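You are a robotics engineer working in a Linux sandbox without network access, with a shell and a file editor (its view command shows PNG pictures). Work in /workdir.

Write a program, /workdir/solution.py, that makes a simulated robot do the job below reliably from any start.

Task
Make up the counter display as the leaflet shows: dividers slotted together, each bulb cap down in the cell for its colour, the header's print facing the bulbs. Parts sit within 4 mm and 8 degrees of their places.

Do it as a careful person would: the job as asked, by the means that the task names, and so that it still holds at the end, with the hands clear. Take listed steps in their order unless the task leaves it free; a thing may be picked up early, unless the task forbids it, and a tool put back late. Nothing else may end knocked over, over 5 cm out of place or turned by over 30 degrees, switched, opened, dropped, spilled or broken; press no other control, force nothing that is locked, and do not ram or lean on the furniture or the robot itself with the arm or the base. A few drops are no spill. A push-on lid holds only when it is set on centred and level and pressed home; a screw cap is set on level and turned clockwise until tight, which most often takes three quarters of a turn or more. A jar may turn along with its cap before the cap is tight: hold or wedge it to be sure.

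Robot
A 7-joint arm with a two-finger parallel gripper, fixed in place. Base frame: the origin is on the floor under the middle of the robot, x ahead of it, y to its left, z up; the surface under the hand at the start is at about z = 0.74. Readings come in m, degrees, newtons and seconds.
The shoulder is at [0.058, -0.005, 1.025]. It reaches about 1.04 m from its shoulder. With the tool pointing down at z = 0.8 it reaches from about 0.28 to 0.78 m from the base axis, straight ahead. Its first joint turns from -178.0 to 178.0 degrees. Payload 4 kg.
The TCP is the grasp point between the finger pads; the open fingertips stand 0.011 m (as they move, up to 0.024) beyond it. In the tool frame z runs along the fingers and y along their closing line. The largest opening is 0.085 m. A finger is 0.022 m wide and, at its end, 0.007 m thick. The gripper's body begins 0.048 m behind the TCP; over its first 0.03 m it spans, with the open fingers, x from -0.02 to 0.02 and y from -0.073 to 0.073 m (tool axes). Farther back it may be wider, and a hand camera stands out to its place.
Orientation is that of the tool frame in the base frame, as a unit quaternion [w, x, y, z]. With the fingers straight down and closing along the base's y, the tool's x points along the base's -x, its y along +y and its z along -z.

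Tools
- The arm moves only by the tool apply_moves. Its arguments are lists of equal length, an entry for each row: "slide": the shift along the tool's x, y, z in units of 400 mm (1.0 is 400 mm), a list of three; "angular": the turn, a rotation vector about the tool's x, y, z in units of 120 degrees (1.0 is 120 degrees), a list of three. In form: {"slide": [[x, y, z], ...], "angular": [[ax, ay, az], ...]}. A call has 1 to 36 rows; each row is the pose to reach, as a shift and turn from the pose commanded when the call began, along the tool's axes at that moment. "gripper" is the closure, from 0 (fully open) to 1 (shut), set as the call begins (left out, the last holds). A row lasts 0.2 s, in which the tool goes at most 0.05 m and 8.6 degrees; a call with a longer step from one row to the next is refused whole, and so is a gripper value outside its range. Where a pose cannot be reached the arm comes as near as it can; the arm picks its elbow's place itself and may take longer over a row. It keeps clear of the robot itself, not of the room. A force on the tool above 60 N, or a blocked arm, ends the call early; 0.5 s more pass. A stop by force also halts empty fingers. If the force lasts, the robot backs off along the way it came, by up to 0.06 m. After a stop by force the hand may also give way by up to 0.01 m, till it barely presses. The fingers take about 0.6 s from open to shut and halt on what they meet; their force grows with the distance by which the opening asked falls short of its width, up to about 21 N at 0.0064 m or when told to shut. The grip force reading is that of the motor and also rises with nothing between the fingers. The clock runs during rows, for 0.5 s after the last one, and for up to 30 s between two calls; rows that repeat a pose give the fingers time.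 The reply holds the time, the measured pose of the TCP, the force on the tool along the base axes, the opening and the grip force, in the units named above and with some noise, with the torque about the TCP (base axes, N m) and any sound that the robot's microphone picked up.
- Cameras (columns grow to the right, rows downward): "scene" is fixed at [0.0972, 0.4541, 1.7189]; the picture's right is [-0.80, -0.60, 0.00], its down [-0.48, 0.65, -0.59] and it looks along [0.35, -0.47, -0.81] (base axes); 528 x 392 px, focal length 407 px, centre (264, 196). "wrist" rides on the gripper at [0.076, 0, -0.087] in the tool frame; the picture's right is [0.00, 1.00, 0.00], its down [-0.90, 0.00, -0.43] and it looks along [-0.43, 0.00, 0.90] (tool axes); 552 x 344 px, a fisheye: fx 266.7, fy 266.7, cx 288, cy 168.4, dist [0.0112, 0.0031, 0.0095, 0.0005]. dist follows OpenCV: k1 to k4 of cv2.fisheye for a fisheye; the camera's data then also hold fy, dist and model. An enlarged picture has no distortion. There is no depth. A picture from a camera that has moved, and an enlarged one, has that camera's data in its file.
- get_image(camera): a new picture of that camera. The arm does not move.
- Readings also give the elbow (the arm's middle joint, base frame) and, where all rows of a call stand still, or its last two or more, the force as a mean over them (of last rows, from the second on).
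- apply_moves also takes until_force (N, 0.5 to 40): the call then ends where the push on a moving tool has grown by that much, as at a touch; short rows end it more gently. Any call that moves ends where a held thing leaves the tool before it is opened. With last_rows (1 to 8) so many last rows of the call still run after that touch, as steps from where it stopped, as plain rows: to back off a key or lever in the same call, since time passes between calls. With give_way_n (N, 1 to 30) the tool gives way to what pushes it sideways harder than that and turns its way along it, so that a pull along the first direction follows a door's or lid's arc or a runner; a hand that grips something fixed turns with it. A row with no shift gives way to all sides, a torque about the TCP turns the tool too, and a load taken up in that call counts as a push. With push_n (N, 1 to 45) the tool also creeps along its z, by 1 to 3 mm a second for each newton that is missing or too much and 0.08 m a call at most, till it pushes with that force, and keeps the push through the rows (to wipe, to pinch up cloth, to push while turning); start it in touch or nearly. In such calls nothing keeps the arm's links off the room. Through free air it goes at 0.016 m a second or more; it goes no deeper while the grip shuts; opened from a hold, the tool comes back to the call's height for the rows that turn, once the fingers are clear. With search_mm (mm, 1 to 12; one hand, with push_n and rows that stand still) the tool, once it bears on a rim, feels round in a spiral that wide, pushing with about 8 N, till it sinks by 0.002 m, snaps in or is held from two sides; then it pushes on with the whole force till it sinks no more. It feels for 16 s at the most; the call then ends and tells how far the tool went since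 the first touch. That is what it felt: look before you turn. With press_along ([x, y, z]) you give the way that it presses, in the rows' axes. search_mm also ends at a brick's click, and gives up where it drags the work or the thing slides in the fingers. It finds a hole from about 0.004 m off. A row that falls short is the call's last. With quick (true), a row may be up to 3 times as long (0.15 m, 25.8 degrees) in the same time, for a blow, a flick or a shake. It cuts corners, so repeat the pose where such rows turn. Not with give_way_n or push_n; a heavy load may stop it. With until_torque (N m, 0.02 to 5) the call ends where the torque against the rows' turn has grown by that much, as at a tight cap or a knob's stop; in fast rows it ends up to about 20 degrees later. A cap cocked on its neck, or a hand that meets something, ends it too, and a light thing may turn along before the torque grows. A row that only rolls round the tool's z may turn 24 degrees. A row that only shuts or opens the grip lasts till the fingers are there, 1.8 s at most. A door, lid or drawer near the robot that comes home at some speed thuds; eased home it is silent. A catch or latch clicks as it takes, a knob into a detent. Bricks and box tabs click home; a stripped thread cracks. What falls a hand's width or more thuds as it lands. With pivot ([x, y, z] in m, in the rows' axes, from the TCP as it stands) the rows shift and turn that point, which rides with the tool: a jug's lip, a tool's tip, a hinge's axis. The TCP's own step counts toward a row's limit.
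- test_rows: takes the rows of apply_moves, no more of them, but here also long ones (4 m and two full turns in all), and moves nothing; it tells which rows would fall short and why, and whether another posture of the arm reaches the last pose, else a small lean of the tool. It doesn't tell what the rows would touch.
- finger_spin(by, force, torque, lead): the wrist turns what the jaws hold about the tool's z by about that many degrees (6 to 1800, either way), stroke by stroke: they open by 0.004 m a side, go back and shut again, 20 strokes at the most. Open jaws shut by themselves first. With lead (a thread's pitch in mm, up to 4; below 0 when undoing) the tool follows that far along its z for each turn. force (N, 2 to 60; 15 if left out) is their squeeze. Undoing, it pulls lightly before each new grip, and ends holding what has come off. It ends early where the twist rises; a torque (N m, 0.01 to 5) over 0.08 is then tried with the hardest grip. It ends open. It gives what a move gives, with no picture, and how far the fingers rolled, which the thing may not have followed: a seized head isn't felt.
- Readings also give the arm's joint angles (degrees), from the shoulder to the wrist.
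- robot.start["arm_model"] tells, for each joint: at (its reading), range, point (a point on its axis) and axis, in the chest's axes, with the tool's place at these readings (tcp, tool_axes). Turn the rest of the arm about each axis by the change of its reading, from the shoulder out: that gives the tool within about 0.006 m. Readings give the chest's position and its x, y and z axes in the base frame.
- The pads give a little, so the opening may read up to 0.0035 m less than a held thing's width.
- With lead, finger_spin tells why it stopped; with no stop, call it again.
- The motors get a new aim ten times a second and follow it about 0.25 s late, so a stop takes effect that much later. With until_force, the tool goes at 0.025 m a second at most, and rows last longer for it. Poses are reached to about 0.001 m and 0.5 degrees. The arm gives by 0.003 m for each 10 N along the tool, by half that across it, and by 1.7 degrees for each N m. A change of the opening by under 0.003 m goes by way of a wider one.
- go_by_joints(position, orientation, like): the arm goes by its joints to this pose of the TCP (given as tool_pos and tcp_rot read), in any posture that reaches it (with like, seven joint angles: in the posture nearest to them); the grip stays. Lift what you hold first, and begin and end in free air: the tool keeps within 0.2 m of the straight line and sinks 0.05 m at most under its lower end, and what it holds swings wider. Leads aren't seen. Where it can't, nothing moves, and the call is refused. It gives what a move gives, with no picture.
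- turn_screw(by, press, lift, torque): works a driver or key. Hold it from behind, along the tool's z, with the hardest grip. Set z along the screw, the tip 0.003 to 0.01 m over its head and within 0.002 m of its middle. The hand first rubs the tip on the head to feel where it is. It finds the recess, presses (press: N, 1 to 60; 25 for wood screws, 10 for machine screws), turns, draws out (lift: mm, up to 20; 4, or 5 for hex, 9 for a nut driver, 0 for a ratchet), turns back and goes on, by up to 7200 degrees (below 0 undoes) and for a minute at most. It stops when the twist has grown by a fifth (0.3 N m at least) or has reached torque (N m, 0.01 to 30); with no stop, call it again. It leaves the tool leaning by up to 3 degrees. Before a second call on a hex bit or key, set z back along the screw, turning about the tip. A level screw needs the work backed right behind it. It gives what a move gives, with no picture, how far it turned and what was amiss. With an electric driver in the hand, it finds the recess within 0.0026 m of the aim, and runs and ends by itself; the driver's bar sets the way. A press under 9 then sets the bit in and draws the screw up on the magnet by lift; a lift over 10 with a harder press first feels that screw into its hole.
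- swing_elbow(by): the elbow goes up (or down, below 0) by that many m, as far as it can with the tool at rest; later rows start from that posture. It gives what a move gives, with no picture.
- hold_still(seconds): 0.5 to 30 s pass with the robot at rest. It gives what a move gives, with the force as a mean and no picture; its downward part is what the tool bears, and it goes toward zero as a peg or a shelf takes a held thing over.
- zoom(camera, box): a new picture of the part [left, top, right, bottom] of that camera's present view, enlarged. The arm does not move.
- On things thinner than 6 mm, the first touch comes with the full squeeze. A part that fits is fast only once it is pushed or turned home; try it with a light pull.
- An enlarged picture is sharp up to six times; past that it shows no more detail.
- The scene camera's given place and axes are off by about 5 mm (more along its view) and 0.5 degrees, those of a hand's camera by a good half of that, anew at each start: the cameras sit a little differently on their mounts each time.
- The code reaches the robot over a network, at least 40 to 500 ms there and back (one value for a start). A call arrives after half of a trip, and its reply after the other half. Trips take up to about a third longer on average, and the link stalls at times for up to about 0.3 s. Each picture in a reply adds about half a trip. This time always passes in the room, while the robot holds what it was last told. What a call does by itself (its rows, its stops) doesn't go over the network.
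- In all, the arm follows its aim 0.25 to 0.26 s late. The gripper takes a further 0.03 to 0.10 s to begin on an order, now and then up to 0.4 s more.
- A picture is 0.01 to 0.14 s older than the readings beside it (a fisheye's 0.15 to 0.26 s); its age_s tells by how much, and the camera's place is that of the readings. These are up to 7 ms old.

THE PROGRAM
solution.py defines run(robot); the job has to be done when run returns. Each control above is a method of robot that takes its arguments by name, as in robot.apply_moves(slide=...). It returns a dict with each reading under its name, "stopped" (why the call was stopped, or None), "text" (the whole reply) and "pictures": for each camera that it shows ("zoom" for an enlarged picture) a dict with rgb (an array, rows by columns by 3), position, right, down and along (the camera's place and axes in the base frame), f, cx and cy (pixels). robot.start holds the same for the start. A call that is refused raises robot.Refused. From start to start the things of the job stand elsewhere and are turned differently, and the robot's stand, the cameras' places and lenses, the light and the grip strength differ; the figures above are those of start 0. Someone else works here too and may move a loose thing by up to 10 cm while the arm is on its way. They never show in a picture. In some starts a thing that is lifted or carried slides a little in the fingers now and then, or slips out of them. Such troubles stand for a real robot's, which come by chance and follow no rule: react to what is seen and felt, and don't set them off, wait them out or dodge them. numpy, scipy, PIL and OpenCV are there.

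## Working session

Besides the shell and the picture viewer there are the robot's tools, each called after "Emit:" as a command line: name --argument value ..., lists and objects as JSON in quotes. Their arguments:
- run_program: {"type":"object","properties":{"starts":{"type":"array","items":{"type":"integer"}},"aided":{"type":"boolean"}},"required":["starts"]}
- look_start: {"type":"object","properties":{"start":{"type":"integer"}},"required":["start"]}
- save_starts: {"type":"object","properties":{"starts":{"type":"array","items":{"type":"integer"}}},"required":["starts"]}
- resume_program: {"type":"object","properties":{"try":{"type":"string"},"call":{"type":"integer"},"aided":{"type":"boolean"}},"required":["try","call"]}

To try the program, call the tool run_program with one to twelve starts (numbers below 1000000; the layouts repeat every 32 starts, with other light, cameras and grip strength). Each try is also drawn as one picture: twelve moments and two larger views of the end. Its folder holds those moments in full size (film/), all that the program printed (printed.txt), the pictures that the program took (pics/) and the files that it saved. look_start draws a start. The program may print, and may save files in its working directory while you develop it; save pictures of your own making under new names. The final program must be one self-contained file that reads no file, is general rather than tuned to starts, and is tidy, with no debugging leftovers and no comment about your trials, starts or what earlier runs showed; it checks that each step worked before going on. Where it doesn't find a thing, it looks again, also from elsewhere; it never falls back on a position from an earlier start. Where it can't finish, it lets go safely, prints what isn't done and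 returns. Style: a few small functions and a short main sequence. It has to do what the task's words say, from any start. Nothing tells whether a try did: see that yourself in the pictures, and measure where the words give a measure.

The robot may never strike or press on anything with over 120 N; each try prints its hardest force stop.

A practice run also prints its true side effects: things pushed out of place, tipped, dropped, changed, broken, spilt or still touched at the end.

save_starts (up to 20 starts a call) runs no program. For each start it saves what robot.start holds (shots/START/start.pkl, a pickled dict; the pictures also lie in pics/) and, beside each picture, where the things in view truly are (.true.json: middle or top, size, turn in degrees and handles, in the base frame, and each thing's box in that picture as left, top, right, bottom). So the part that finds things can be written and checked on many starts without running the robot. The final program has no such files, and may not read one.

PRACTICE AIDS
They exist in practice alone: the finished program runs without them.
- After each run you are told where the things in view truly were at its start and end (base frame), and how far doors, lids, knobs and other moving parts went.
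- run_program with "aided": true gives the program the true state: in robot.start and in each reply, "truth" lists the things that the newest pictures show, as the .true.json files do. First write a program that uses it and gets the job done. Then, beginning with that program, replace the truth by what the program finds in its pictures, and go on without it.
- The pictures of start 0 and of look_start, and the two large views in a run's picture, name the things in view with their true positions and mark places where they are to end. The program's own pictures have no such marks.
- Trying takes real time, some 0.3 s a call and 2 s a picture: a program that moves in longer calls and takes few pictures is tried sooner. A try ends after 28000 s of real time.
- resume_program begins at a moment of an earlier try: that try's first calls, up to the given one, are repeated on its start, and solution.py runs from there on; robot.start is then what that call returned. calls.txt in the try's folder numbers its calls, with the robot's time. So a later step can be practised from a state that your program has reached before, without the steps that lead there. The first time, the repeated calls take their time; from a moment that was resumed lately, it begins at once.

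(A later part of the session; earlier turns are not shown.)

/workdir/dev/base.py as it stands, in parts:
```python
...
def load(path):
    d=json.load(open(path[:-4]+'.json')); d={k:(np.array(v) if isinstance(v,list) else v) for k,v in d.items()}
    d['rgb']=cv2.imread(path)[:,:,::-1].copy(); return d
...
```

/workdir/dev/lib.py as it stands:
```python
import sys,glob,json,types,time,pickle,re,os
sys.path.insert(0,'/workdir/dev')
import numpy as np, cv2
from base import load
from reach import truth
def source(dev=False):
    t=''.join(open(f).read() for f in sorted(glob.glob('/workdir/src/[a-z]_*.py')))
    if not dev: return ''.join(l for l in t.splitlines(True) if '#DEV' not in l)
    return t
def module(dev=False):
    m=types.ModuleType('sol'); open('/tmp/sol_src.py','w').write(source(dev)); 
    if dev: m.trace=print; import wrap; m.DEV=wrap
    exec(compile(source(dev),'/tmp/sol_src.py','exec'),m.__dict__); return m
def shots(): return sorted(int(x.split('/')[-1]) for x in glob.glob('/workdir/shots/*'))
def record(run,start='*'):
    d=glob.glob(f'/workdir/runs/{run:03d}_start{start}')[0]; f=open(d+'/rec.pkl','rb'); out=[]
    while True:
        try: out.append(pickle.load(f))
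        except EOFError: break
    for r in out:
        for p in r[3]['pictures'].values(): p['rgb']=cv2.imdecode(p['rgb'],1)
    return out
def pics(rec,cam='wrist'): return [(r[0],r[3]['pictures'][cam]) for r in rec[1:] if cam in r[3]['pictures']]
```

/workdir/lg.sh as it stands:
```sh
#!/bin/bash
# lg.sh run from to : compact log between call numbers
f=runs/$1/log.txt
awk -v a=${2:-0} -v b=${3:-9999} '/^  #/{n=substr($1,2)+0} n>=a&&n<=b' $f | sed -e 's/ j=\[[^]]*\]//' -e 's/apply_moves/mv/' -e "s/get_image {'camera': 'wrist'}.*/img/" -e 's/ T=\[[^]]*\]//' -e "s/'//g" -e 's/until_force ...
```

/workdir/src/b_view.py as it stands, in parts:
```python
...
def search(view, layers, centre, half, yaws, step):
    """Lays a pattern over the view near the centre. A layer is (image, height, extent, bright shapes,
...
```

```bash
cd /workdir; python dev/ev.py 33; grep -h "RACK" runs/033_*/log.txt; ./lg.sh 033_start41 0 40 170
```

```text
033_start32 (23 puts): #76 short 4; #137 short 10; #182 short 12; #273 short 4; #287 slid bulb [ 1.   2.7 -0.8] tilt 18; #289 short 17; #293 slid bulb [ 0.7  2.9 -0.1] tilt 18; #295 short 17; #299 slid bulb [1.1 3.1 0.1] tilt 18; #302 short 17; #306 slid bulb [ 1.5  2.9 -0.2] tilt 18; #309 short 17; #313 put aside at [ 0.3148 -0.3436  0.74  ] 0.06; #323 lying bulb at [ 0.337 -0.311  0.762] cap toward -140; #328 slid bulb [ 0.5 -0.2 -1.2] tilt 6; #332 short 10; #368 header print 0.15996581 True
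033_start33 (18 puts): #150 short 10; #165 short 10; #222 put aside at [ 0.0425 -0.4779  0.74  ] 0.065906994; #232 lying bulb at [ 0.042 -0.478  0.762] cap toward 107; #268 short 11; #283 short 10; #296 tray moved -0.0066 -0.0025; #321 header print 0.18858887 True
033_start34 (18 puts): #108 short 11; #172 short 11; #203 short 11; #234 short 10; #281 short 12; #315 header print 0.11683594 True
033_start35 (18 puts): #26 slid divider [0.7 0.3 3.6] tilt 2; #107 short 12; #123 short 11; #169 short 10; #182 slid bulb [ 0.1  0.5 -5.6] tilt 1; #213 short 11; #229 short 10; #277 short 11; #314 header print 0.11912598 True
033_start36 (18 puts): #24 card slipped; #170 short 10; #187 short 11; #200 slid bulb [-0.4  1.  -7. ] tilt 1; #204 short 10; #236 short 10; #252 short 10; #308 SLIP p=[0.2018, 0.6277, 0.9392]; #308 card slipped; #346 header print 0.16317382 True
033_start37 (18 puts): #43 short 4; #254 short 10; #305 header print 0.1379004 True
033_start38 (19 puts): #21 card slipped; #69 SLIP p=[0.1072, 0.6498, 0.969]; #69 card slipped; #75 strip 0.9 [0.061 0.686 0.757] top toward 36 slope 0.0; #79 edge grip off [ 0.0003 -0.0008  0.0016]; #84 flipped; #93 strip 0.86 [0.273 0.451 0.791] top toward -59 slope 2.5; #97 edge grip off [-0.0009  0.0004  0.0002]; #101 slid divider [ -0.6   0.4 -11.2] tilt 101; #106 strip 0.87 [0.291 0.445 0.791] top toward -48 slope 1.2; #124 slid divider [-3.   0.8  0.2] tilt 1; #154 slid divider [-0.9 -0.   2.8] tilt 2; #170 slid bulb [ 0.1  0.7 -4.2] tilt 0; #201 short 10; #232 short 11; #245 slid bulb [ 0.5 -2.6 -0.2] tilt 4; #262 slid bulb [ 1.6  2.4 -0.9] tilt 10; #265 short 12; #282 short 11; #313 short 12; #359 short 11; #396 header print 0.1529004 True
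033_start39 (18 puts): #120 short 10; #135 short 10; #150 short 10; #180 short 11; #198 lying bulb at [ 0.246 -0.292  0.762] cap toward 75; #319 header print 0.0973584 True
033_start40 (19 puts): #107 short 10; #124 short 11; #141 short 11; #158 short 10; #204 short 10; #217 tray moved 0.0063 0.0026; #219 short 10; #248 short 10; #266 short 10; #295 short 10; #331 header print 0.20172364 True
033_start41 (0 puts): 
RACK 0.6941095 0.64226073 [0.545 0.306] -90.00000000000001
RACK 0.6524438 0.6679394 [ 0.78  -0.007] -126.0
RACK 0.642384 0.6661279 [0.198 0.651] -36.000000000000014
RACK 0.5950389 0.48770997 [0.467 0.352] -105.99999999999999
RACK 0.58128065 0.5361328 [0.103 0.56 ] -58.00000000000002
RACK 0.731922 0.63708985 [0.495 0.389] -87.99999999999999
RACK 0.5753442 0.59335935 [0.048 0.672] -54.00000000000002
RACK 0.64966625 0.605166 [0.481 0.226] -80.00000000000003
RACK 0.4725785 0.54598147 [0.468 0.452] -108.00000000000001
RACK 0.68908453 0.14039062 [0.211 0.598] -46.00000000000001
RACK 0.67690027 0.02546875 [0.214 0.595] -46.00000000000001
RACK 0.3595417 0.5688721 [0.223 0.586] -46.00000000000001
  #1 mv {rows: 12} t=4.7 p=[0.4281, 0.298, 1.0047] F=[0.4, 0.0, -0.6] w=0.0853 g=0.0  out of reach, approached as far as the arm can: row 9 (row 9: joint 1 at its end (1 
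  #2 img
   tray fit [-0.0022 -0.0001 -0.0471] [(22, 24), (11, 11), (0, 13), (23, 24), (132, 132)]
   tray fit [ 0.0017 -0.0026 -0.1435] [(14, 14), (24, 24), (24, 24), (11, 11), (132, 132)]
  #3 mv {rows: 6} t=8.1 p=[0.3473, 0.2987, 0.9616] F=[0.7, 0.5, -0.5] w=0.0853 g=0.1  
  #4 img
  #5 mv {rows: 15} t=10.4 p=[0.3449, 0.3345, 0.9711] F=[-0.2, 0.0, -0.6] w=0.0853 g=0.0  out of reach, approached as far as the arm can: row 8 (row 8: joint 1 at its end 
  #6 img
  #7 mv {rows: 18} t=11.6 p=[0.3495, 0.3338, 0.9728] F=[0.1, 0.3, -0.5] w=0.0853 g=0.1  out of reach, approached as far as the arm can: row 2 (row 2: joint 1 at its end (
  #8 img
  #9 mv {rows: 18} t=15.9 p=[0.3366, 0.3224, 0.9709] F=[0.9, -0.7, -0.3] w=0.0853 g=0.1  
  #10 mv {rows: 14} t=19.3 p=[0.3288, 0.316, 0.9611] F=[-0.1, -0.1, 0.6] w=0.0853 g=0.0  
  #11 img
   tray fit [0.0004 0.0005 0.012 ] [(82, 82), (88, 88), (95, 95), (88, 88), (563, 563)]
TRAY [0.3791 0.351 ] -42.131522281920795 [ 0.0001  0.0014  0.0002 -0.101   0.3979  0.1043]
  #12 mv {rows: 8} t=33.1 p=[0.4301, 0.3346, 0.9854] F=[0.1, 1.0, -0.1] w=0.0853 g=0.1  out of reach, approached as far as the arm can: row 4 (row 4: joint 1, 7 at its en
  #13 img
PLAN grybbgryybgr
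  #14 mv {rows: 12} t=34.2 p=[0.4281, 0.337, 0.9866] F=[-0.1, -0.1, 0.3] w=0.0853 g=0.1  out of reach, approached as far as the arm can: row 1 (row 1: joint 1, 7 at its e
  #15 img
RACK 0.68908453 0.14039062 [0.211 0.598] -46.00000000000001
  #16 mv {rows: 15} t=36.4 p=[0.4241, 0.3474, 0.9907] F=[-0.1, 0.3, -0.3] w=0.0853 g=0.2  out of reach, approached as far as the arm can: row 2 (row 2: joint 1, 7 at its 
  #17 img
RACK 0.67690027 0.02546875 [0.214 0.595] -46.00000000000001
  #18 mv {rows: 18} t=39.0 p=[0.4145, 0.372, 0.9987] F=[0.6, 0.7, 0.2] w=0.0853 g=0.1  out of reach, approached as far as the arm can: row 4 (row 4: joint 1 at its end (1
  #19 img
RACK 0.3595417 0.5688721 [0.223 0.586] -46.00000000000001
  #20 mv {rows: 11} t=40.9 p=[0.4143, 0.3719, 0.9988] F=[0.2, -0.7, 0.1] w=0.0853 g=0.0  out of reach, approached as far as the arm can: row 1 (row 1: joint 1 at its end 
  #21 img
   rack [0.47, 0.39, 0.19, 0.15] 0.012806248474865708
GRIP ((-0.052000000000000005), 0, 0, 0, 0) 4.272750736359787
  #22 mv {gripper: 0.776, rows: 18} t=43.2 p=[0.4149, 0.3725, 0.9991] F=[-0.5, 0.5, -0.8] w=0.0196 g=0.1  out of reach, approached as far as the arm can: row 1 (row 1: jo
  #23 img
   card fit [0. 0.] 0 0
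  #24 mv {rows: 19} t=44.4 p=[0.416, 0.3717, 1.0006] F=[0.6, 0.2, 0.3] w=0.0196 g=0.1  out of reach, approached as far as the arm can: row 2 (row 2: joint 1 at its end (1
  #25 img
   stray 0.08247408 [0.3274 0.508  0.774 ]
  #26 mv {rows: 19} t=47.9 p=[0.4159, 0.3726, 1.0015] F=[-0.4, 0.0, 0.6] w=0.0196 g=0.1  out of reach, approached as far as the arm can: row 1 (row 1: joint 1 at its end 
  #27 img
   stray 0.10683814 [0.3172 0.5552 0.742 ]
  #28 mv {rows: 19} t=51.7 p=[0.4155, 0.3731, 1.0012] F=[-0.1, -0.4, 0.8] w=0.0196 g=0.1  out of reach, approached as far as the arm can: row 1 (row 1: joint 1 at its end
  #29 img
   stray 0.11568687 [0.3182 0.5541 0.742 ]
  #30 mv {rows: 11} t=55.7 p=[0.4154, 0.3732, 1.0014] F=[0.4, 0.3, 0.0] w=0.0196 g=0.0  out of reach, approached as far as the arm can: row 1 (row 1: joint 1 at its end (
  #31 img
   rack [0.39, 0.34, 0.14, 0.03] 0.01131370849898477
GRIP ((-0.052000000000000005), 0, 0, 0, 0) 4.289368610349553
  #32 mv {gripper: 0.776, rows: 18} t=57.3 p=[0.4159, 0.3738, 1.0025] F=[0.4, 0.4, 1.0] w=0.0196 g=0.1  out of reach, approached as far as the arm can: row 1 (row 1: join
  #33 img
   card fit [0. 0.] 0 0
  #34 mv {rows: 18} t=58.5 p=[0.4156, 0.3722, 1.0026] F=[-0.6, 0.5, -0.1] w=0.0196 g=0.0  out of reach, approached as far as the arm can: row 2 (row 2: joint 1 at its end
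  #35 img
   stray 0.0834214 [0.5564 0.4972 0.774 ]
  #36 mv {rows: 18} t=61.9 p=[0.4157, 0.3721, 1.0026] F=[-0.6, 0.0, 0.9] w=0.0196 g=0.1  out of reach, approached as far as the arm can: row 1 (row 1: joint 1 at its end 
  #37 img
   stray 0.07271677 [0.3202 0.5281 0.742 ]
  #38 mv {rows: 18} t=65.9 p=[0.4156, 0.372, 1.0035] F=[0.5, 0.1, 1.0] w=0.0196 g=0.1  out of reach, approached as far as the arm can: row 1 (row 1: joint 1 at its end (1
  #39 img
   stray 0.07375276 [0.3207 0.5276 0.742 ]
  #40 mv {rows: 11} t=69.8 p=[0.4156, 0.3721, 1.0035] F=[0.0, 0.6, 0.1] w=0.0196 g=0.1  out of reach, approached as far as the arm can: row 1 (row 1: joint 1 at its end (
```

```bash
cd /workdir; grep "^  #" runs/033_start41/log.txt | head -14 | sed -e 's/.* p=/p=/' -e 's/ F=.* j=/ j=/' | cut -c1-260; python - <<'E'
import pickle,glob
for d in sorted(glob.glob('/workdir/runs/033_*'))+sorted(glob.glob('/workdir/runs/02[0-7]_start9')):
    f=open(d+'/rec.pkl','rb'); n,name,kw,q=pickle.load(f); print(d[-12:],q['joint angles'],q['tool_pos'],q['elbow'],q['chest position'],q['chest axes'][0])
import os
for d in sorted(glob.glob('/workdir/shots/*'),key=lambda s:int(s.split('/')[-1])):
    q=pickle.load(open(d+'/start.pkl','rb')); print(d[-3:],q['joint angles'],q['tool_pos'])
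E
```

```text
p=[0.4281, 0.298, 1.0047] j=[176, -49, 94, 85, 49, 90, 100]  out of reach, approached as far as the arm can: row 9 (row 9: joint 1 at its end (1 is at the shoulder); short by 0.041 m and 0.0 degrees)
p=None j=[]  taken
p=[0.3473, 0.2987, 0.9616] j=[161, -40, 83, 121, 60, 59, 78]  
p=None j=[]  taken
p=[0.3449, 0.3345, 0.9711] j=[175, -41, 93, 105, 50, 70, 42]  out of reach, approached as far as the arm can: row 8 (row 8: joint 1 at its end (1 is at the shoulder); short by 0.009 m and 10.0 degrees)
p=None j=[]  taken
p=[0.3495, 0.3338, 0.9728] j=[175, -40, 96, 104, 48, 69, 39]  out of reach, approached as far as the arm can: row 2 (row 2: joint 1 at its end (1 is at the shoulder); short by 0.002 m and 5.0 degrees)
p=None j=[]  taken
p=[0.3366, 0.3224, 0.9709] j=[176, -18, 117, 114, 26, 44, -73]  
p=[0.3288, 0.316, 0.9611] j=[176, -12, 122, 121, 20, 34, -154]  
p=None j=[]  taken
p=[0.4301, 0.3346, 0.9854] j=[176, -23, 121, 107, 35, 42, -175]  out of reach, approached as far as the arm can: row 4 (row 4: joint 1, 7 at its end (1 is at the shoulder); short by 0.029 m and 5.0 degrees)
p=None j=[]  taken
p=[0.4281, 0.337, 0.9866] j=[175, -23, 120, 107, 34, 42, -175]  out of reach, approached as far as the arm can: row 1 (row 1: joint 1, 7 at its end (1 is at the shoulder); short by 0.019 m and 2.0 degrees)
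/033_start32 [-41.0, 16.5, 3.6, 94.1, -1.1, 69.4, -135.2] [0.3604, -0.2855, 1.0079] [0.1483, -0.0834, 1.4275] [-0.0001, 0.0001, 1.025] [1.0, 0.0, 0.0]
/033_start33 [-25.9, 35.4, -53.3, 80.1, 28.3, 78.4, 152.2] [0.5419, 0.0378, 1.0012] [0.2693, -0.1122, 1.371] [0.0002, 0.0001, 1.0248] [1.0, 0.0002, 0.0]
/033_start34 [-0.9, 14.9, -36.2, 98.2, 9.3, 69.9, 142.4] [0.3945, 0.1775, 1.0161] [0.1651, -0.0067, 1.4323] [0.0, -0.0001, 1.0248] [1.0, 0.0004, 0.0]
/033_start35 [25.9, 26.6, -15.5, 71.7, 6.9, 82.6, 139.2] [0.4627, 0.2853, 1.0524] [0.2294, 0.0776, 1.4022] [0.0, -0.0001, 1.0248] [1.0, -0.0002, 0.0]
/033_start36 [82.1, 19.8, -3.5, 81.3, 1.2, 78.9, 94.4] [0.1021, 0.4484, 1.0508] [0.082, 0.1405, 1.4215] [-0.0, 0.0001, 1.0248] [1.0, 0.0004, 0.0]
/033_start37 [-4.2, 28.0, 36.1, 78.4, -16.4, 78.8, -139.8] [0.4991, -0.2154, 1.0225] [0.2624, -0.0182, 1.3935] [-0.0001, 0.0, 1.0247] [1.0, -0.0002, 0.0]
/033_start38 [48.4, 15.2, -1.6, 86.0, 0.4, 78.8, 130.0] [0.3301, 0.3201, 1.0602] [0.1364, 0.0781, 1.4348] [-0.0, -0.0, 1.0249] [1.0, 0.0004, 0.0]
/033_start39 [-44.4, 15.9, 22.0, 80.0, -5.9, 85.3, -114.0] [0.273, -0.3701, 1.0927] [0.1418, -0.0873, 1.4266] [-0.0002, 0.0001, 1.0247] [1.0, -0.0002, 0.0]
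/033_start40 [-1.4, 31.5, -38.5, 79.8, 19.6, 75.4, 142.1] [0.5128, 0.1801, 0.9993] [0.2771, -0.0141, 1.3868] [-0.0002, 0.0, 1.0248] [1.0, -0.0002, 0.0]
/033_start41 [125.3, -51.3, 75.3, 94.7, 49.7, 98.4, 131.7] [0.459, -0.0242, 1.0337] [0.2544, -0.2603, 1.2926] [-0.0, 0.0, 1.0248] [1.0, 0.0, 0.0]
s/0 [-17.2, 27.3, 28.2, 77.1, -12.8, 78.7, -134.8] [0.4668, -0.2783, 1.0248]
s/1 [14.2, 24.0, 47.6, 86.3, -17.9, 77.5, -145.2] [0.4876, -0.1339, 1.0279]
s/2 [-26.4, 28.8, -63.0, 84.3, 25.6, 82.5, 143.0] [0.4784, 0.0972, 1.0487]
s/3 [0.4, 23.4, -35.7, 91.3, 14.3, 69.9, 141.2] [0.4499, 0.185, 0.9965]
s/4 [15.3, 27.5, -24.6, 73.2, 11.2, 81.5, 140.9] [0.4842, 0.2465, 1.0447]
s/5 [-47.2, 41.2, -93.9, 86.4, 41.3, 95.2, 136.6] [0.4598, 0.0104, 1.0694]
s/6 [96.3, 9.9, -5.1, 87.5, 0.9, 82.7, 78.5] [-0.0107, 0.3761, 1.0899]
s/7 [-50.6, 20.2, 11.2, 78.7, -4.0, 81.4, -118.1] [0.3025, -0.3879, 1.0627]
s/8 [57.0, 18.8, -2.0, 93.6, 0.7, 67.6, 120.9] [0.2813, 0.3635, 0.9939]
s/9 [7.5, 31.1, -33.0, 81.1, 17.1, 72.8, 138.3] [0.4937, 0.2272, 0.9862]
/10 [-23.9, 35.2, -54.0, 78.9, 28.3, 79.9, 150.1] [0.5402, 0.0561, 1.0102]
/11 [-10.3, 34.4, -47.5, 81.2, 25.5, 75.5, 141.4] [0.5237, 0.1454, 0.9888]
/12 [23.2, 27.6, -15.6, 77.7, 7.4, 75.7, 141.0] [0.4724, 0.2685, 1.0121]
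/13 [-6.3, 20.7, 36.3, 82.1, -12.2, 81.1, -137.4] [0.4437, -0.2286, 1.0574]
/14 [52.6, 15.3, -1.7, 82.9, 0.5, 81.8, 125.7] [0.3075, 0.3418, 1.0765]
/15 [13.4, 28.7, 42.4, 80.2, -19.3, 78.5, -150.6] [0.5332, -0.1047, 1.0172]
/16 [52.3, 17.7, -0.8, 86.0, 0.2, 76.2, 126.9] [0.3201, 0.3467, 1.0412]
/17 [-33.0, 13.1, 10.8, 103.3, -2.7, 63.9, -135.2] [0.3427, -0.2512, 0.9859]
/18 [-28.6, 34.3, -56.4, 82.2, 28.6, 78.5, 151.3] [0.5287, 0.0348, 1.0064]
/19 [-2.7, 14.5, 28.9, 82.7, -7.0, 84.6, -148.5] [0.438, -0.1689, 1.0918]
/20 [-0.1, 23.3, 39.3, 86.7, -15.0, 75.4, -139.1] [0.464, -0.2014, 1.0196]
/21 [48.6, 15.4, -2.2, 86.1, 0.6, 78.5, 129.2] [0.327, 0.3232, 1.0587]
/22 [34.6, 25.9, -6.0, 70.0, 2.7, 84.2, 139.7] [0.4484, 0.3071, 1.0627]
/23 [-24.0, 28.1, -52.0, 89.1, 22.8, 73.9, 148.8] [0.4905, 0.0762, 1.0044]
/24 [95.0, 23.1, -4.0, 84.5, 1.6, 72.4, 80.9] [-0.0035, 0.4597, 1.0077]
/25 [47.7, 16.2, -2.4, 89.8, 0.7, 74.0, 129.8] [0.331, 0.3192, 1.0332]
/26 [-26.0, 24.4, -63.7, 88.7, 22.0, 80.7, 140.8] [0.4439, 0.1198, 1.0525]
/27 [26.9, 10.0, -15.2, 89.0, 2.6, 81.3, 137.7] [0.3514, 0.2416, 1.0828]
/28 [71.4, 23.6, -0.5, 84.5, 0.2, 71.9, 108.1] [0.2055, 0.444, 1.0032]
/29 [30.8, 20.2, -12.8, 87.7, 4.6, 72.6, 135.8] [0.397, 0.2829, 1.0173]
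/30 [4.1, 15.4, -31.6, 83.0, 8.1, 83.8, 144.4] [0.4192, 0.1892, 1.0887]
/31 [7.1, 13.8, 29.6, 91.4, -7.0, 76.7, -156.6] [0.4467, -0.1091, 1.0498]
/33 [-25.9, 35.4, -53.3, 80.1, 28.3, 78.4, 152.2] [0.5419, 0.0378, 1.0012]
/34 [-0.9, 14.9, -36.2, 98.2, 9.3, 69.9, 142.4] [0.3945, 0.1775, 1.0161]
/56 [79.0, 18.1, 2.4, 79.0, -0.7, 82.9, 103.4] [0.1555, 0.4327, 1.0764]
/65 [-10.5, 28.5, 30.6, 81.6, -14.6, 73.9, -137.9] [0.4871, -0.2409, 0.9945]
```

View /workdir/runs/033_start41/film.png

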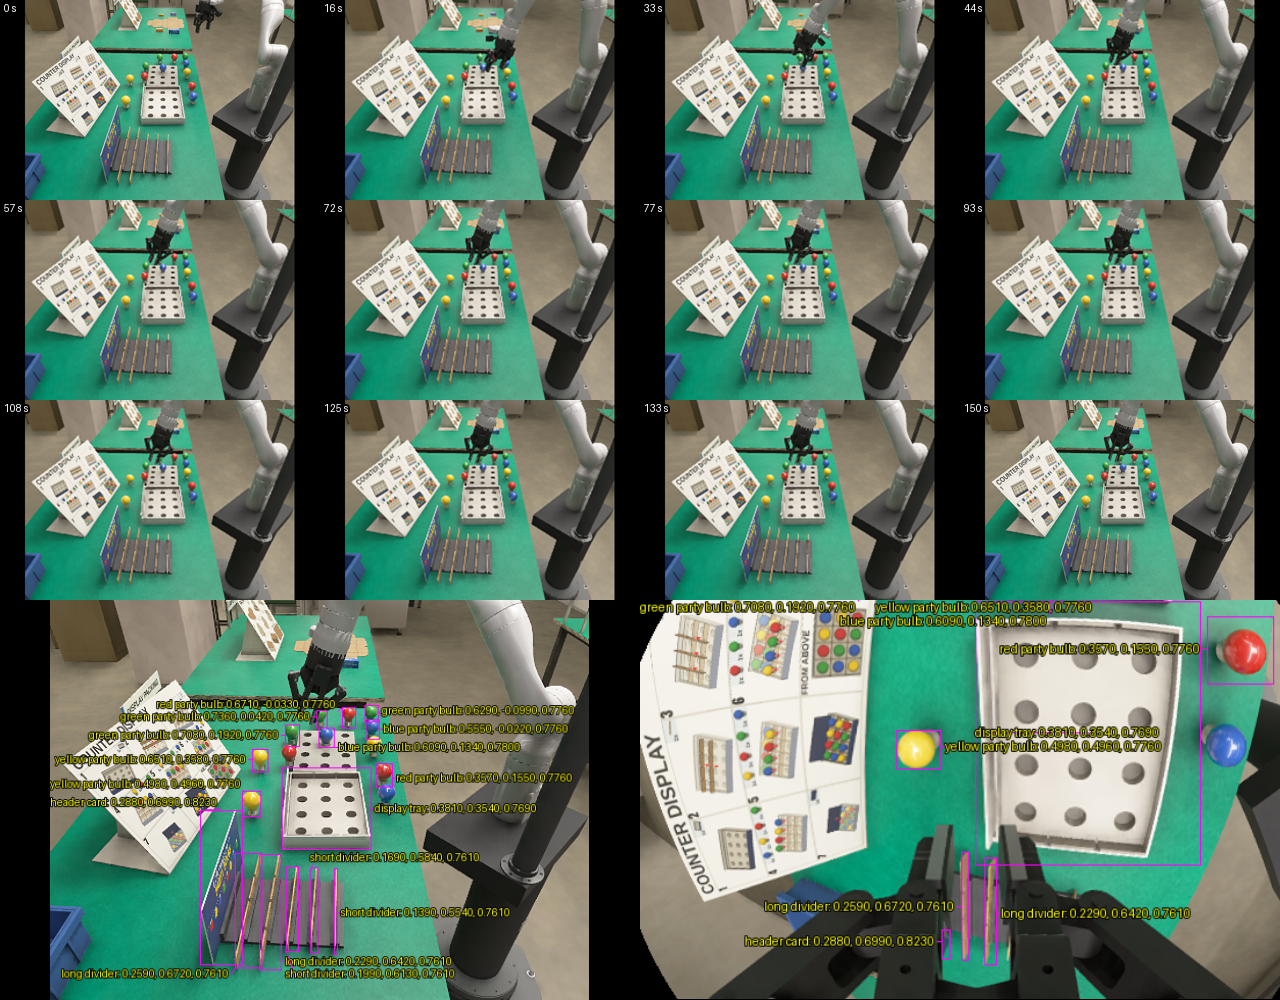

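```bash
cd /workdir; python - <<'E'
import glob,re,numpy as np
rows=[]
for d in sorted(glob.glob('runs/033_*')+glob.glob('runs/02[5-7]_*')):
    if d.endswith('41'): continue
    R=[]
    for l in open(d+'/log.txt'):
        m=re.search(r'p=\[(.*?)\].* j=\[(.+?)\]',l)
        if m:
            p=np.array(m[1].split(','),float); j=np.array(m[2].split(','),float)
            R.append([(j[0]-np.degrees(np.arctan2(p[1],p[0]-0.06))+180)%360-180,*j])
    R=np.array(R)
    if len(R)>50: print(d[5:],'first',R[0,[0,3]].round(),'10th',R[10,[0,3]].round(),'later: az',R[20:,0].min().round(),R[20:,0].max().round(),'j2',R[20:,2].min(),'j3',R[20:,3].min(),R[20:,3].max(),'j5',R[20:,5].min(),R[20:,5].max(),'j6',R[20:,6].min())
E
```

```text
025_start5 first [-45. -78.] 10th [-16. -48.] later: az -39.0 -6.0 j2 21.0 j3 -64.0 -20.0 j5 11.0 55.0 j6 47.0
025_start7 first [-6. -8.] 10th [ -9. -16.] later: az -26.0 73.0 j2 8.0 j3 -14.0 102.0 j5 -63.0 26.0 j6 13.0
026_start16 first [-5. -7.] 10th [ -2. -10.] later: az -21.0 53.0 j2 12.0 j3 -36.0 92.0 j5 -49.0 38.0 j6 -3.0
026_start5 first [-44. -78.] 10th [-16. -48.] later: az -62.0 21.0 j2 18.0 j3 -64.0 -8.0 j5 -1.0 58.0 j6 19.0
026_start7 first [-6. -8.] 10th [ -9. -16.] later: az -37.0 63.0 j2 9.0 j3 -64.0 49.0 j5 -56.0 101.0 j6 16.0
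027_start22 first [ 8. 11.] 10th [ -9. -23.] later: az -22.0 4.0 j2 10.0 j3 -31.0 8.0 j5 -6.0 34.0 j6 21.0
027_start23 first [-36. -50.] 10th [ -7. -26.] later: az -19.0 26.0 j2 -3.0 j3 -28.0 31.0 j5 -25.0 37.0 j6 20.0
027_start25 first [-5. -6.] 10th [ -2. -11.] later: az -20.0 35.0 j2 9.0 j3 -15.0 52.0 j5 -66.0 40.0 j6 20.0
027_start26 first [-27. -54.] 10th [ -8. -27.] later: az -16.0 14.0 j2 15.0 j3 -30.0 26.0 j5 -19.0 28.0 j6 30.0
027_start27 first [-12. -23.] 10th [ 8. 26.] later: az -20.0 12.0 j2 9.0 j3 -32.0 28.0 j5 -27.0 24.0 j6 25.0
027_start28 first [3. 6.] 10th [ 9. 26.] later: az -4.0 20.0 j2 22.0 j3 -1.0 38.0 j5 -33.0 4.0 j6 32.0
027_start29 first [-10. -16.] 10th [1. 5.] later: az -15.0 24.0 j2 8.0 j3 -10.0 34.0 j5 -102.0 11.0 j6 27.0
027_start30 first [-12. -34.] 10th [ 3. 11.] later: az -18.0 19.0 j2 4.0 j3 -23.0 1.0 j5 -1.0 60.0 j6 10.0
027_start31 first [15. 18.] 10th [5. 9.] later: az -19.0 44.0 j2 -2.0 j3 -27.0 55.0 j5 -43.0 22.0 j6 20.0
033_start32 first [ -8. -12.] 10th [-19. -53.] later: az -62.0 15.0 j2 14.0 j3 -60.0 18.0 j5 -23.0 67.0 j6 12.0
033_start33 first [-16. -38.] 10th [ 4. 20.] later: az -8.0 43.0 j2 7.0 j3 -10.0 44.0 j5 -33.0 10.0 j6 24.0
033_start34 first [-20. -38.] 10th [2. 9.] later: az -18.0 2.0 j2 0.0 j3 -31.0 5.0 j5 -5.0 30.0 j6 19.0
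033_start35 first [-5. -5.] 10th [-13. -28.] later: az -34.0 2.0 j2 1.0 j3 -51.0 4.0 j5 -2.0 46.0 j6 19.0
033_start36 first [6. 9.] 10th [ -5. -11.] later: az -39.0 9.0 j2 8.0 j3 -32.0 12.0 j5 -15.0 31.0 j6 14.0
033_start37 first [15. 20.] 10th [-3. -8.] later: az -6.0 29.0 j2 -2.0 j3 -12.0 34.0 j5 -23.0 22.0 j6 21.0
033_start38 first [-5. -8.] 10th [ 5. 14.] later: az -32.0 19.0 j2 13.0 j3 -23.0 27.0 j5 -52.0 28.0 j6 24.0
033_start39 first [-1. -1.] 10th [ -8. -14.] later: az -11.0 51.0 j2 -4.0 j3 -17.0 59.0 j5 -41.0 28.0 j6 17.0
033_start40 first [-19. -32.] 10th [-2. -6.] later: az -16.0 11.0 j2 10.0 j3 -19.0 13.0 j5 -10.0 22.0 j6 25.0
```

Emit:
save_starts --starts '[73,105,137,169,201,233,42,43,44,45,46,47,48,49,50,51,52,53,54,55]'

```text
shots/73: start.pkl, pics/000_scene.true.json, pics/000_wrist.true.json
shots/105: start.pkl, pics/000_scene.true.json, pics/000_wrist.true.json
shots/137: start.pkl, pics/000_scene.true.json, pics/000_wrist.true.json
shots/169: start.pkl, pics/000_scene.true.json, pics/000_wrist.true.json
shots/201: start.pkl, pics/000_scene.true.json, pics/000_wrist.true.json
shots/233: start.pkl, pics/000_scene.true.json, pics/000_wrist.true.json
shots/42: start.pkl, pics/000_scene.true.json, pics/000_wrist.true.json
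shots/43: start.pkl, pics/000_scene.true.json, pics/000_wrist.true.json
shots/44: start.pkl, pics/000_scene.true.json, pics/000_wrist.true.json
shots/45: start.pkl, pics/000_scene.true.json, pics/000_wrist.true.json
shots/46: start.pkl, pics/000_scene.true.json, pics/000_wrist.true.json
shots/47: start.pkl, pics/000_scene.true.json, pics/000_wrist.true.json
shots/48: start.pkl, pics/000_scene.true.json, pics/000_wrist.true.json
shots/49: start.pkl, pics/000_scene.true.json, pics/000_wrist.true.json
shots/50: start.pkl, pics/000_scene.true.json, pics/000_wrist.true.json
shots/51: start.pkl, pics/000_scene.true.json, pics/000_wrist.true.json
shots/52: start.pkl, pics/000_scene.true.json, pics/000_wrist.true.json
shots/53: start.pkl, pics/000_scene.true.json, pics/000_wrist.true.json
shots/54: start.pkl, pics/000_scene.true.json, pics/000_wrist.true.json
shots/55: start.pkl, pics/000_scene.true.json, pics/000_wrist.true.json
```

```bash
cd /workdir; python - <<'E'
import pickle,glob
for s in [73, 105, 137, 169, 201, 233]+list(range(42,56)):
    q=pickle.load(open(f'/workdir/shots/{s}/start.pkl','rb')); print(s,q['joint angles'],q['tool_pos'],q['tcp_rot'])
print(q['arm_model'])
E
./lg.sh 033_start32 276 336 190 | grep -v "tray fit\|globe\|img"
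```

```text
73 [47.0, 24.4, 1.7, 79.1, -0.7, 76.4, 134.8] [0.3933, 0.3458, 1.0248] [0.0, 0.0, 1.0, 0.001]
105 [126.6, -52.2, 74.0, 94.3, 50.4, 99.9, 130.1] [0.4595, -0.0191, 1.0371] [0.0, 0.0, 1.0, 0.0]
137 [-19.0, 24.5, -48.7, 85.3, 18.5, 78.5, 149.2] [0.4806, 0.1012, 1.0398] [0.001, 0.0, 1.0, 0.0]
169 [-1.1, 18.6, -38.2, 92.0, 11.9, 73.5, 141.0] [0.4203, 0.1863, 1.0275] [0.0, 0.0, 1.0, 0.0]
201 [63.7, 24.2, 0.9, 79.3, -0.4, 76.5, 117.3] [0.2755, 0.4272, 1.0257] [0.0, -0.001, 1.0, 0.0]
233 [42.8, 14.3, -3.1, 83.0, 0.7, 82.7, 134.1] [0.3519, 0.296, 1.0834] [0.0, 0.0, 1.0, 0.001]
42 [0.9, 15.7, -32.1, 85.5, 8.3, 81.3, 146.8] [0.4267, 0.1715, 1.0747] [0.0, 0.0, 1.0, 0.0]
43 [26.5, 26.7, -14.1, 82.9, 6.6, 71.2, 138.7] [0.45, 0.2805, 0.9916] [0.0, 0.0, 1.0, 0.001]
44 [-30.2, 25.2, -64.1, 90.9, 23.0, 78.5, 143.7] [0.4503, 0.0929, 1.0383] [0.0, 0.0, 1.0, 0.0]
45 [9.1, 30.7, 43.6, 83.9, -21.5, 74.0, -143.7] [0.5234, -0.1459, 0.9859] [0.0, 0.0, 1.0, 0.0]
46 [61.4, 18.0, -1.5, 89.6, 0.5, 72.4, 117.0] [0.2566, 0.3816, 1.0208] [0.0, 0.0, 1.0, 0.0]
47 [-20.2, 36.1, -55.4, 79.4, 29.5, 79.6, 144.9] [0.5357, 0.091, 1.0052] [0.0, 0.0, 1.0, 0.0]
48 [-1.9, 27.9, -39.5, 85.6, 18.2, 73.0, 140.4] [0.4814, 0.184, 0.999] [0.001, 0.0, 1.0, 0.0]
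49 [17.6, 22.6, 41.4, 85.0, -15.1, 78.0, -155.3] [0.5019, -0.0794, 1.0352] [0.0, 0.0, 1.0, 0.0]
50 [49.3, 15.8, -2.2, 87.8, 0.6, 76.4, 128.4] [0.323, 0.3271, 1.0463] [0.0, 0.0, 1.0, 0.0]
51 [-13.5, 25.4, -48.5, 81.6, 19.0, 81.5, 144.9] [0.481, 0.1349, 1.0528] [0.0, 0.0, 1.0, 0.0]
52 [31.5, 28.3, -10.5, 79.9, 5.2, 72.2, 137.7] [0.4495, 0.3055, 0.9907] [0.0, 0.0, 1.0, 0.0]
53 [-0.9, 13.2, 31.2, 84.6, -6.8, 84.1, -148.0] [0.4275, -0.1686, 1.0916] [0.0, 0.001, 1.0, 0.0]
54 [-26.8, 26.4, 19.6, 73.9, -8.7, 81.2, -134.2] [0.4474, -0.3085, 1.0421] [0.0, 0.0, 1.0, 0.0]
55 [-8.9, 28.3, 32.1, 80.5, -15.1, 75.5, -138.3] [0.4901, -0.2351, 1.0041] [0.0, 0.0, 1.0, 0.0]
{'at': [-8.9, 28.25, 32.15, 80.54, -15.08, 75.49, -138.29], 'range': [[-175.0, 175.0], [-126.0, 126.0], [-175.0, 175.0], [2.0, 145.0], [-175.0, 175.0], [-117.0, 117.0], [-175.0, 175.0]], 'point': [[0.06, 0.0, -0.1284], [0.0592, -0.0053, 0.0], [0.1566, -0.027, 0.1853], [0.2587, -0.0375, 0.369], [0.4131, -0.167, 0.3152], [0.4898, -0.2351, 0.2887], [0.4899, -0.2349, 0.1212]], 'axis': [[0.0, 0.0, 1.0], [0.1546, 0.988, 0.0], [-0.4677, 0.0732, -0.8809], [0.594, 0.7641, -0.2519], [-0.7226, 0.6443, 0.2505], [0.6655, 0.7464, 0.0], [0.0, 0.0, 1.0]], 'slides': [False, False, False, False, False, False, False], 'tcp': [0.4899, -0.235, -0.0208], 'tool_axes': [[-1.0, 0.0001, 0.0], [0.0001, 1.0, 0.0], [0.0, 0.0, -1.0]]}
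   seated miss [5.6 6.8 5.1]
  #277 mv {rows: 6} t=634.7 p=[0.4965, -0.0845, 0.9696] F=[-0.6, -0.1, -0.3] w=0.0501 g=0.0  
  #279 mv {rows: 5} t=638.1 p=[0.516, -0.0649, 0.9191] F=[-0.5, -0.2, -0.4] w=0.0501 g=0.0  
   cap 76 0.7874 False 0.14 1.0 0.15
   cap 50 0.7874 False 0.0 1.0 0.0
GRIP (120, -4, 225) 3.751582081851164
  #281 mv {gripper: 0.247, rows: 16} t=644.3 p=[0.494, -0.0941, 0.868] F=[0.0, 0.4, 0.3] w=0.0641 g=0.0  
   low look miss [-0.2  0.4  0.2] z 0.794
   TRUE bulb err mm [-3.9 -2.9  0. ] tilt 17 yaw -45.0
  #283 mv {uf: 4.0, rows: 12} t=648.0 p=[0.4923, -0.0886, 0.8083] F=[-0.1, 0.5, -0.2] w=0.0641 g=0.0  
  #284 mv {gripper: 1.0, rows: 1} t=649.8 p=[0.4934, -0.0878, 0.8105] F=[0.3, 1.5, 3.8] w=0.0445 g=44.4  
  #285 mv {rows: 6} t=651.8 p=[0.4927, -0.0879, 0.8388] F=[0.2, -0.3, 0.2] w=0.0445 g=43.0  
  #286 mv {rows: 5} t=653.6 p=[0.4846, -0.096, 0.8951] F=[-0.9, -1.0, -0.3] w=0.0445 g=43.4  
   held [ 0.     -0.      0.0004] tray [-0.002  -0.0015]
   TRUE held bulb moved in hand mm (tool axes) [ 1.   2.7 -0.8] left after look [ 1.   2.7 -0.5] tilt 18
  #288 mv {uf: 4.0, rows: 13} t=657.7 p=[0.4846, -0.0947, 0.8326] F=[0.4, -0.4, -0.1] w=0.0445 g=43.4  
  #289 mv {uf: 5.0, rows: 9} t=659.4 p=[0.4847, -0.094, 0.827] F=[-0.3, 0.7, 0.4] w=0.0445 g=43.5 stopped in row 4: force; the commanded pose now lies on the rows line, as far along as the t
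   short of seat 0.016803042314500916
  #290 mv {push_n: 7, search_mm: 4, press_along: [(0.06976913771523155), (0.0010468767012995067), (0.9975626153137683)], rows: 3} t=666.7 p=[0.4856, -0.0888, 0.8204] F=[1.1, -0.7, 0.4] w=0.0
  #291 mv {rows: 4} t=668.3 p=[0.4853, -0.089, 0.8358] F=[0.0, -0.2, 0.1] w=0.0445 g=43.3  
  #292 mv {rows: 5} t=670.1 p=[0.4846, -0.0951, 0.8946] F=[0.8, 0.1, 0.0] w=0.0445 g=43.5  
   held [ 0.     -0.      0.0001] tray [0.0002 0.0003]
   TRUE held bulb moved in hand mm (tool axes) [ 0.7  2.9 -0.1] left after look [0.7 2.9 0. ] tilt 18
  #294 mv {uf: 4.0, rows: 13} t=674.2 p=[0.4837, -0.0946, 0.832] F=[-0.5, -1.0, -1.0] w=0.0445 g=43.9  
  #295 mv {uf: 5.0, rows: 9} t=675.8 p=[0.4838, -0.0951, 0.8268] F=[-1.1, 1.1, 0.5] w=0.0445 g=43.9 stopped in row 4: force; the commanded pose now lies on the rows line, as far along as the
   short of seat 0.0166091823110166
  #296 mv {push_n: 7, search_mm: 5, press_along: [(0.0723925840963316), (0.0019542880436737367), (0.9973743001131008)], rows: 3} t=684.0 p=[0.4857, -0.0884, 0.8204] F=[0.7, -0.1, 1.4] w=0.04
  #297 mv {rows: 4} t=685.6 p=[0.4858, -0.0884, 0.8351] F=[0.5, 0.6, -0.1] w=0.0445 g=43.9  
  #298 mv {rows: 5} t=687.5 p=[0.4834, -0.095, 0.8942] F=[0.4, 0.1, -1.3] w=0.0445 g=44.2  
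   held [0.     0.     0.0002] tray [-0.0002 -0.    ]
   TRUE held bulb moved in hand mm (tool axes) [1.1 3.1 0.1] left after look [1.2 3.1 0.3] tilt 18
  #300 mv {uf: 4.0, rows: 13} t=691.5 p=[0.4836, -0.0957, 0.8311] F=[0.0, -0.5, -0.4] w=0.0445 g=43.8  
  #301 mv {rows: 2} t=692.8 p=[0.484, -0.095, 0.831] F=[0.1, -0.8, 0.8] w=0.0445 g=43.9  
  #302 mv {uf: 5.0, rows: 9} t=694.4 p=[0.4851, -0.0948, 0.827] F=[0.5, 0.7, 0.6] w=0.0445 g=43.3 stopped in row 4: force; the commanded pose now lies on the rows line, as far along as the t
   short of seat 0.01701713741408728
  #303 mv {push_n: 7, search_mm: 7, press_along: [(0.07401268542957204), (0.005611055561060521), (0.9972415146046587)], rows: 3} t=704.8 p=[0.4867, -0.0881, 0.819] F=[0.7, -0.4, 0.3] w=0.044
  #304 mv {rows: 4} t=706.5 p=[0.4872, -0.0885, 0.834] F=[0.2, -0.8, -0.9] w=0.0445 g=43.4  
  #305 mv {rows: 5} t=708.3 p=[0.4846, -0.0957, 0.8936] F=[0.3, -0.1, 0.0] w=0.0445 g=43.4  
   held [-0.     -0.      0.0001] tray [ 0.0001 -0.0002]
   TRUE held bulb moved in hand mm (tool axes) [ 1.5  2.9 -0.2] left after look [ 1.5  2.9 -0.1] tilt 18
  #307 mv {uf: 4.0, rows: 13} t=712.4 p=[0.4835, -0.0942, 0.8313] F=[0.6, -0.6, -0.2] w=0.0445 g=43.6  
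  #308 mv {rows: 2} t=713.6 p=[0.4841, -0.095, 0.8318] F=[-0.4, -0.3, -0.1] w=0.0445 g=42.8  
  #309 mv {uf: 5.0, rows: 9} t=715.3 p=[0.4841, -0.0947, 0.8267] F=[-1.2, 0.6, 1.0] w=0.0445 g=43.0 stopped in row 5: force; the commanded pose now lies on the rows line, as far along as the
   short of seat 0.016835847998080133
  #310 mv {push_n: 7, search_mm: 9, press_along: [(0.06976913771523155), (0.0010468767012995067), (0.9975626153137683)], rows: 3} t=723.0 p=[0.4852, -0.0895, 0.8198] F=[0.3, 0.2, 1.0] w=0.04
  #311 mv {rows: 4} t=724.7 p=[0.4847, -0.0896, 0.8353] F=[0.0, 0.2, -0.5] w=0.0445 g=43.0  
  #312 mv {rows: 8} t=727.1 p=[0.5325, -0.1006, 1.0466] F=[0.5, 0.2, -0.3] w=0.0445 g=43.8  
NOTE put aside at [ 0.3148 -0.3436  0.74  ] 0.06
  #314 mv {rows: 13} t=731.1 p=[0.3127, -0.343, 0.8767] F=[-0.4, -1.5, 0.0] w=0.0445 g=43.0  
  #315 mv {uf: 6.0, rows: 23} t=735.3 p=[0.3133, -0.3435, 0.8061] F=[-0.3, 0.6, 1.1] w=0.0445 g=44.0 stopped in row 17: force; the commanded pose now lies on the rows line, as far along as t
  #316 mv {gripper: 0.3, rows: 1} t=736.6 p=[0.3134, -0.3435, 0.806] F=[0.8, -0.5, 0.1] w=0.0604 g=0.1  
  #317 mv {rows: 5} t=738.5 p=[0.3117, -0.3452, 0.8556] F=[0.4, 0.5, -0.4] w=0.0604 g=0.0  
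  #318 mv {rows: 6} t=740.5 p=[0.309, -0.3271, 0.9698] F=[-0.3, -0.3, 0.0] w=0.0604 g=0.1  
  #320 mv {rows: 6} t=743.8 p=[0.3272, -0.2779, 0.8909] F=[0.1, -0.6, 0.1] w=0.0604 g=0.1  
GRIP (0, 40, 315) 61.835490563811945
  #322 mv {gripper: 0.247, rows: 24} t=751.8 p=[0.3706, -0.284, 0.822] F=[0.2, 0.7, -0.2] w=0.064 g=0.1  
NOTE lying bulb at [ 0.337 -0.311  0.762] cap toward -140
   low look miss [-0.2 -0.4  0.8] z 0.7625
   TRUE bulb err mm [-0.2 -0.4 -0.1] tilt 76 yaw -65.0
  #324 mv {uf: 4.0, rows: 13} t=755.7 p=[0.3422, -0.3057, 0.7744] F=[0.7, 0.1, 0.2] w=0.064 g=0.0  
  #325 mv {gripper: 1.0, rows: 1} t=757.6 p=[0.343, -0.3058, 0.7747] F=[0.2, -0.5, -0.2] w=0.0448 g=43.3  
  #326 mv {rows: 6} t=759.7 p=[0.3418, -0.3062, 0.8051] F=[0.0, 0.4, -1.1] w=0.0448 g=43.8  
  #327 mv {rows: 19} t=764.3 p=[0.4771, -0.1037, 0.8903] F=[-0.6, -0.4, 0.4] w=0.0448 g=42.3  
   held [-0.      0.     -0.0003] tray [0.0018 0.0001]
   TRUE held bulb moved in hand mm (tool axes) [ 0.5 -0.2 -1.2] left after look [ 0.7 -0.2 -1.4] tilt 6
  #329 mv {uf: 4.0, rows: 13} t=768.4 p=[0.4759, -0.1049, 0.8285] F=[0.2, 1.2, -0.4] w=0.0448 g=41.7  
  #330 mv {rows: 2} t=769.6 p=[0.4758, -0.105, 0.8285] F=[-0.2, 0.4, 0.4] w=0.0448 g=41.8  
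  #331 mv {rows: 2} t=770.9 p=[0.4773, -0.1047, 0.8284] F=[0.0, -0.2, 0.0] w=0.0448 g=42.6  
  #332 mv {uf: 5.0, rows: 9} t=773.0 p=[0.4768, -0.1038, 0.8155] F=[-0.4, 0.3, -0.2] w=0.0448 g=41.8 stopped in row 7: force; the commanded pose now lies on the rows line, as far along as th
   short of seat 0.009576853252188378
  #333 mv {push_n: 7, search_mm: 4, press_along: [(-0.6436778851440648), (0.001129645291378517), (0.7652956971510945)], rows: 3} t=779.0 p=[0.4739, -0.1052, 0.8043] F=[-0.9, 0.3, 1.3] w=0.04
  #334 mv {gripper: 0.412, rows: 1} t=780.2 p=[0.4739, -0.1053, 0.8043] F=[0.2, -0.3, 0.0] w=0.0503 g=0.1  
  #335 mv {rows: 5} t=782.0 p=[0.4592, -0.1185, 0.8475] F=[0.0, 0.4, -0.1] w=0.0503 g=0.0  
   seated miss [-1.4 -2.3 -0.3]
```

```bash
cd /workdir; python dev/sheet.py 3 0.8 33:32:368 33:34:315 33:39:319 33:40:331 33:36:346 33:38:396; cat dev/sheet.py | head -30
```

```text
"""sheet.py cols scale run:start:call ... -> v/a.png"""
from lib import *
cols,scale=int(sys.argv[1]),float(sys.argv[2]); ims=[]; cache={}
for a in sys.argv[3:]:
    r,s,n=map(int,a.split(':'))
    if (r,s) not in cache: cache[r,s]=dict(pics(record(r,s)))
    im=cache[r,s][n]['rgb'].copy(); im=cv2.resize(im,None,fx=scale,fy=scale,interpolation=cv2.INTER_CUBIC); cv2.putText(im,a,(4,14),0,.45,(255,255,0),1); ims.append(im)
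while len(ims)%cols: ims.append(ims[0]*0)
cv2.imwrite('v/a.png',np.vstack([np.hstack(ims[i:i+cols]) for i in range(0,len(ims),cols)])[...,::-1])
```

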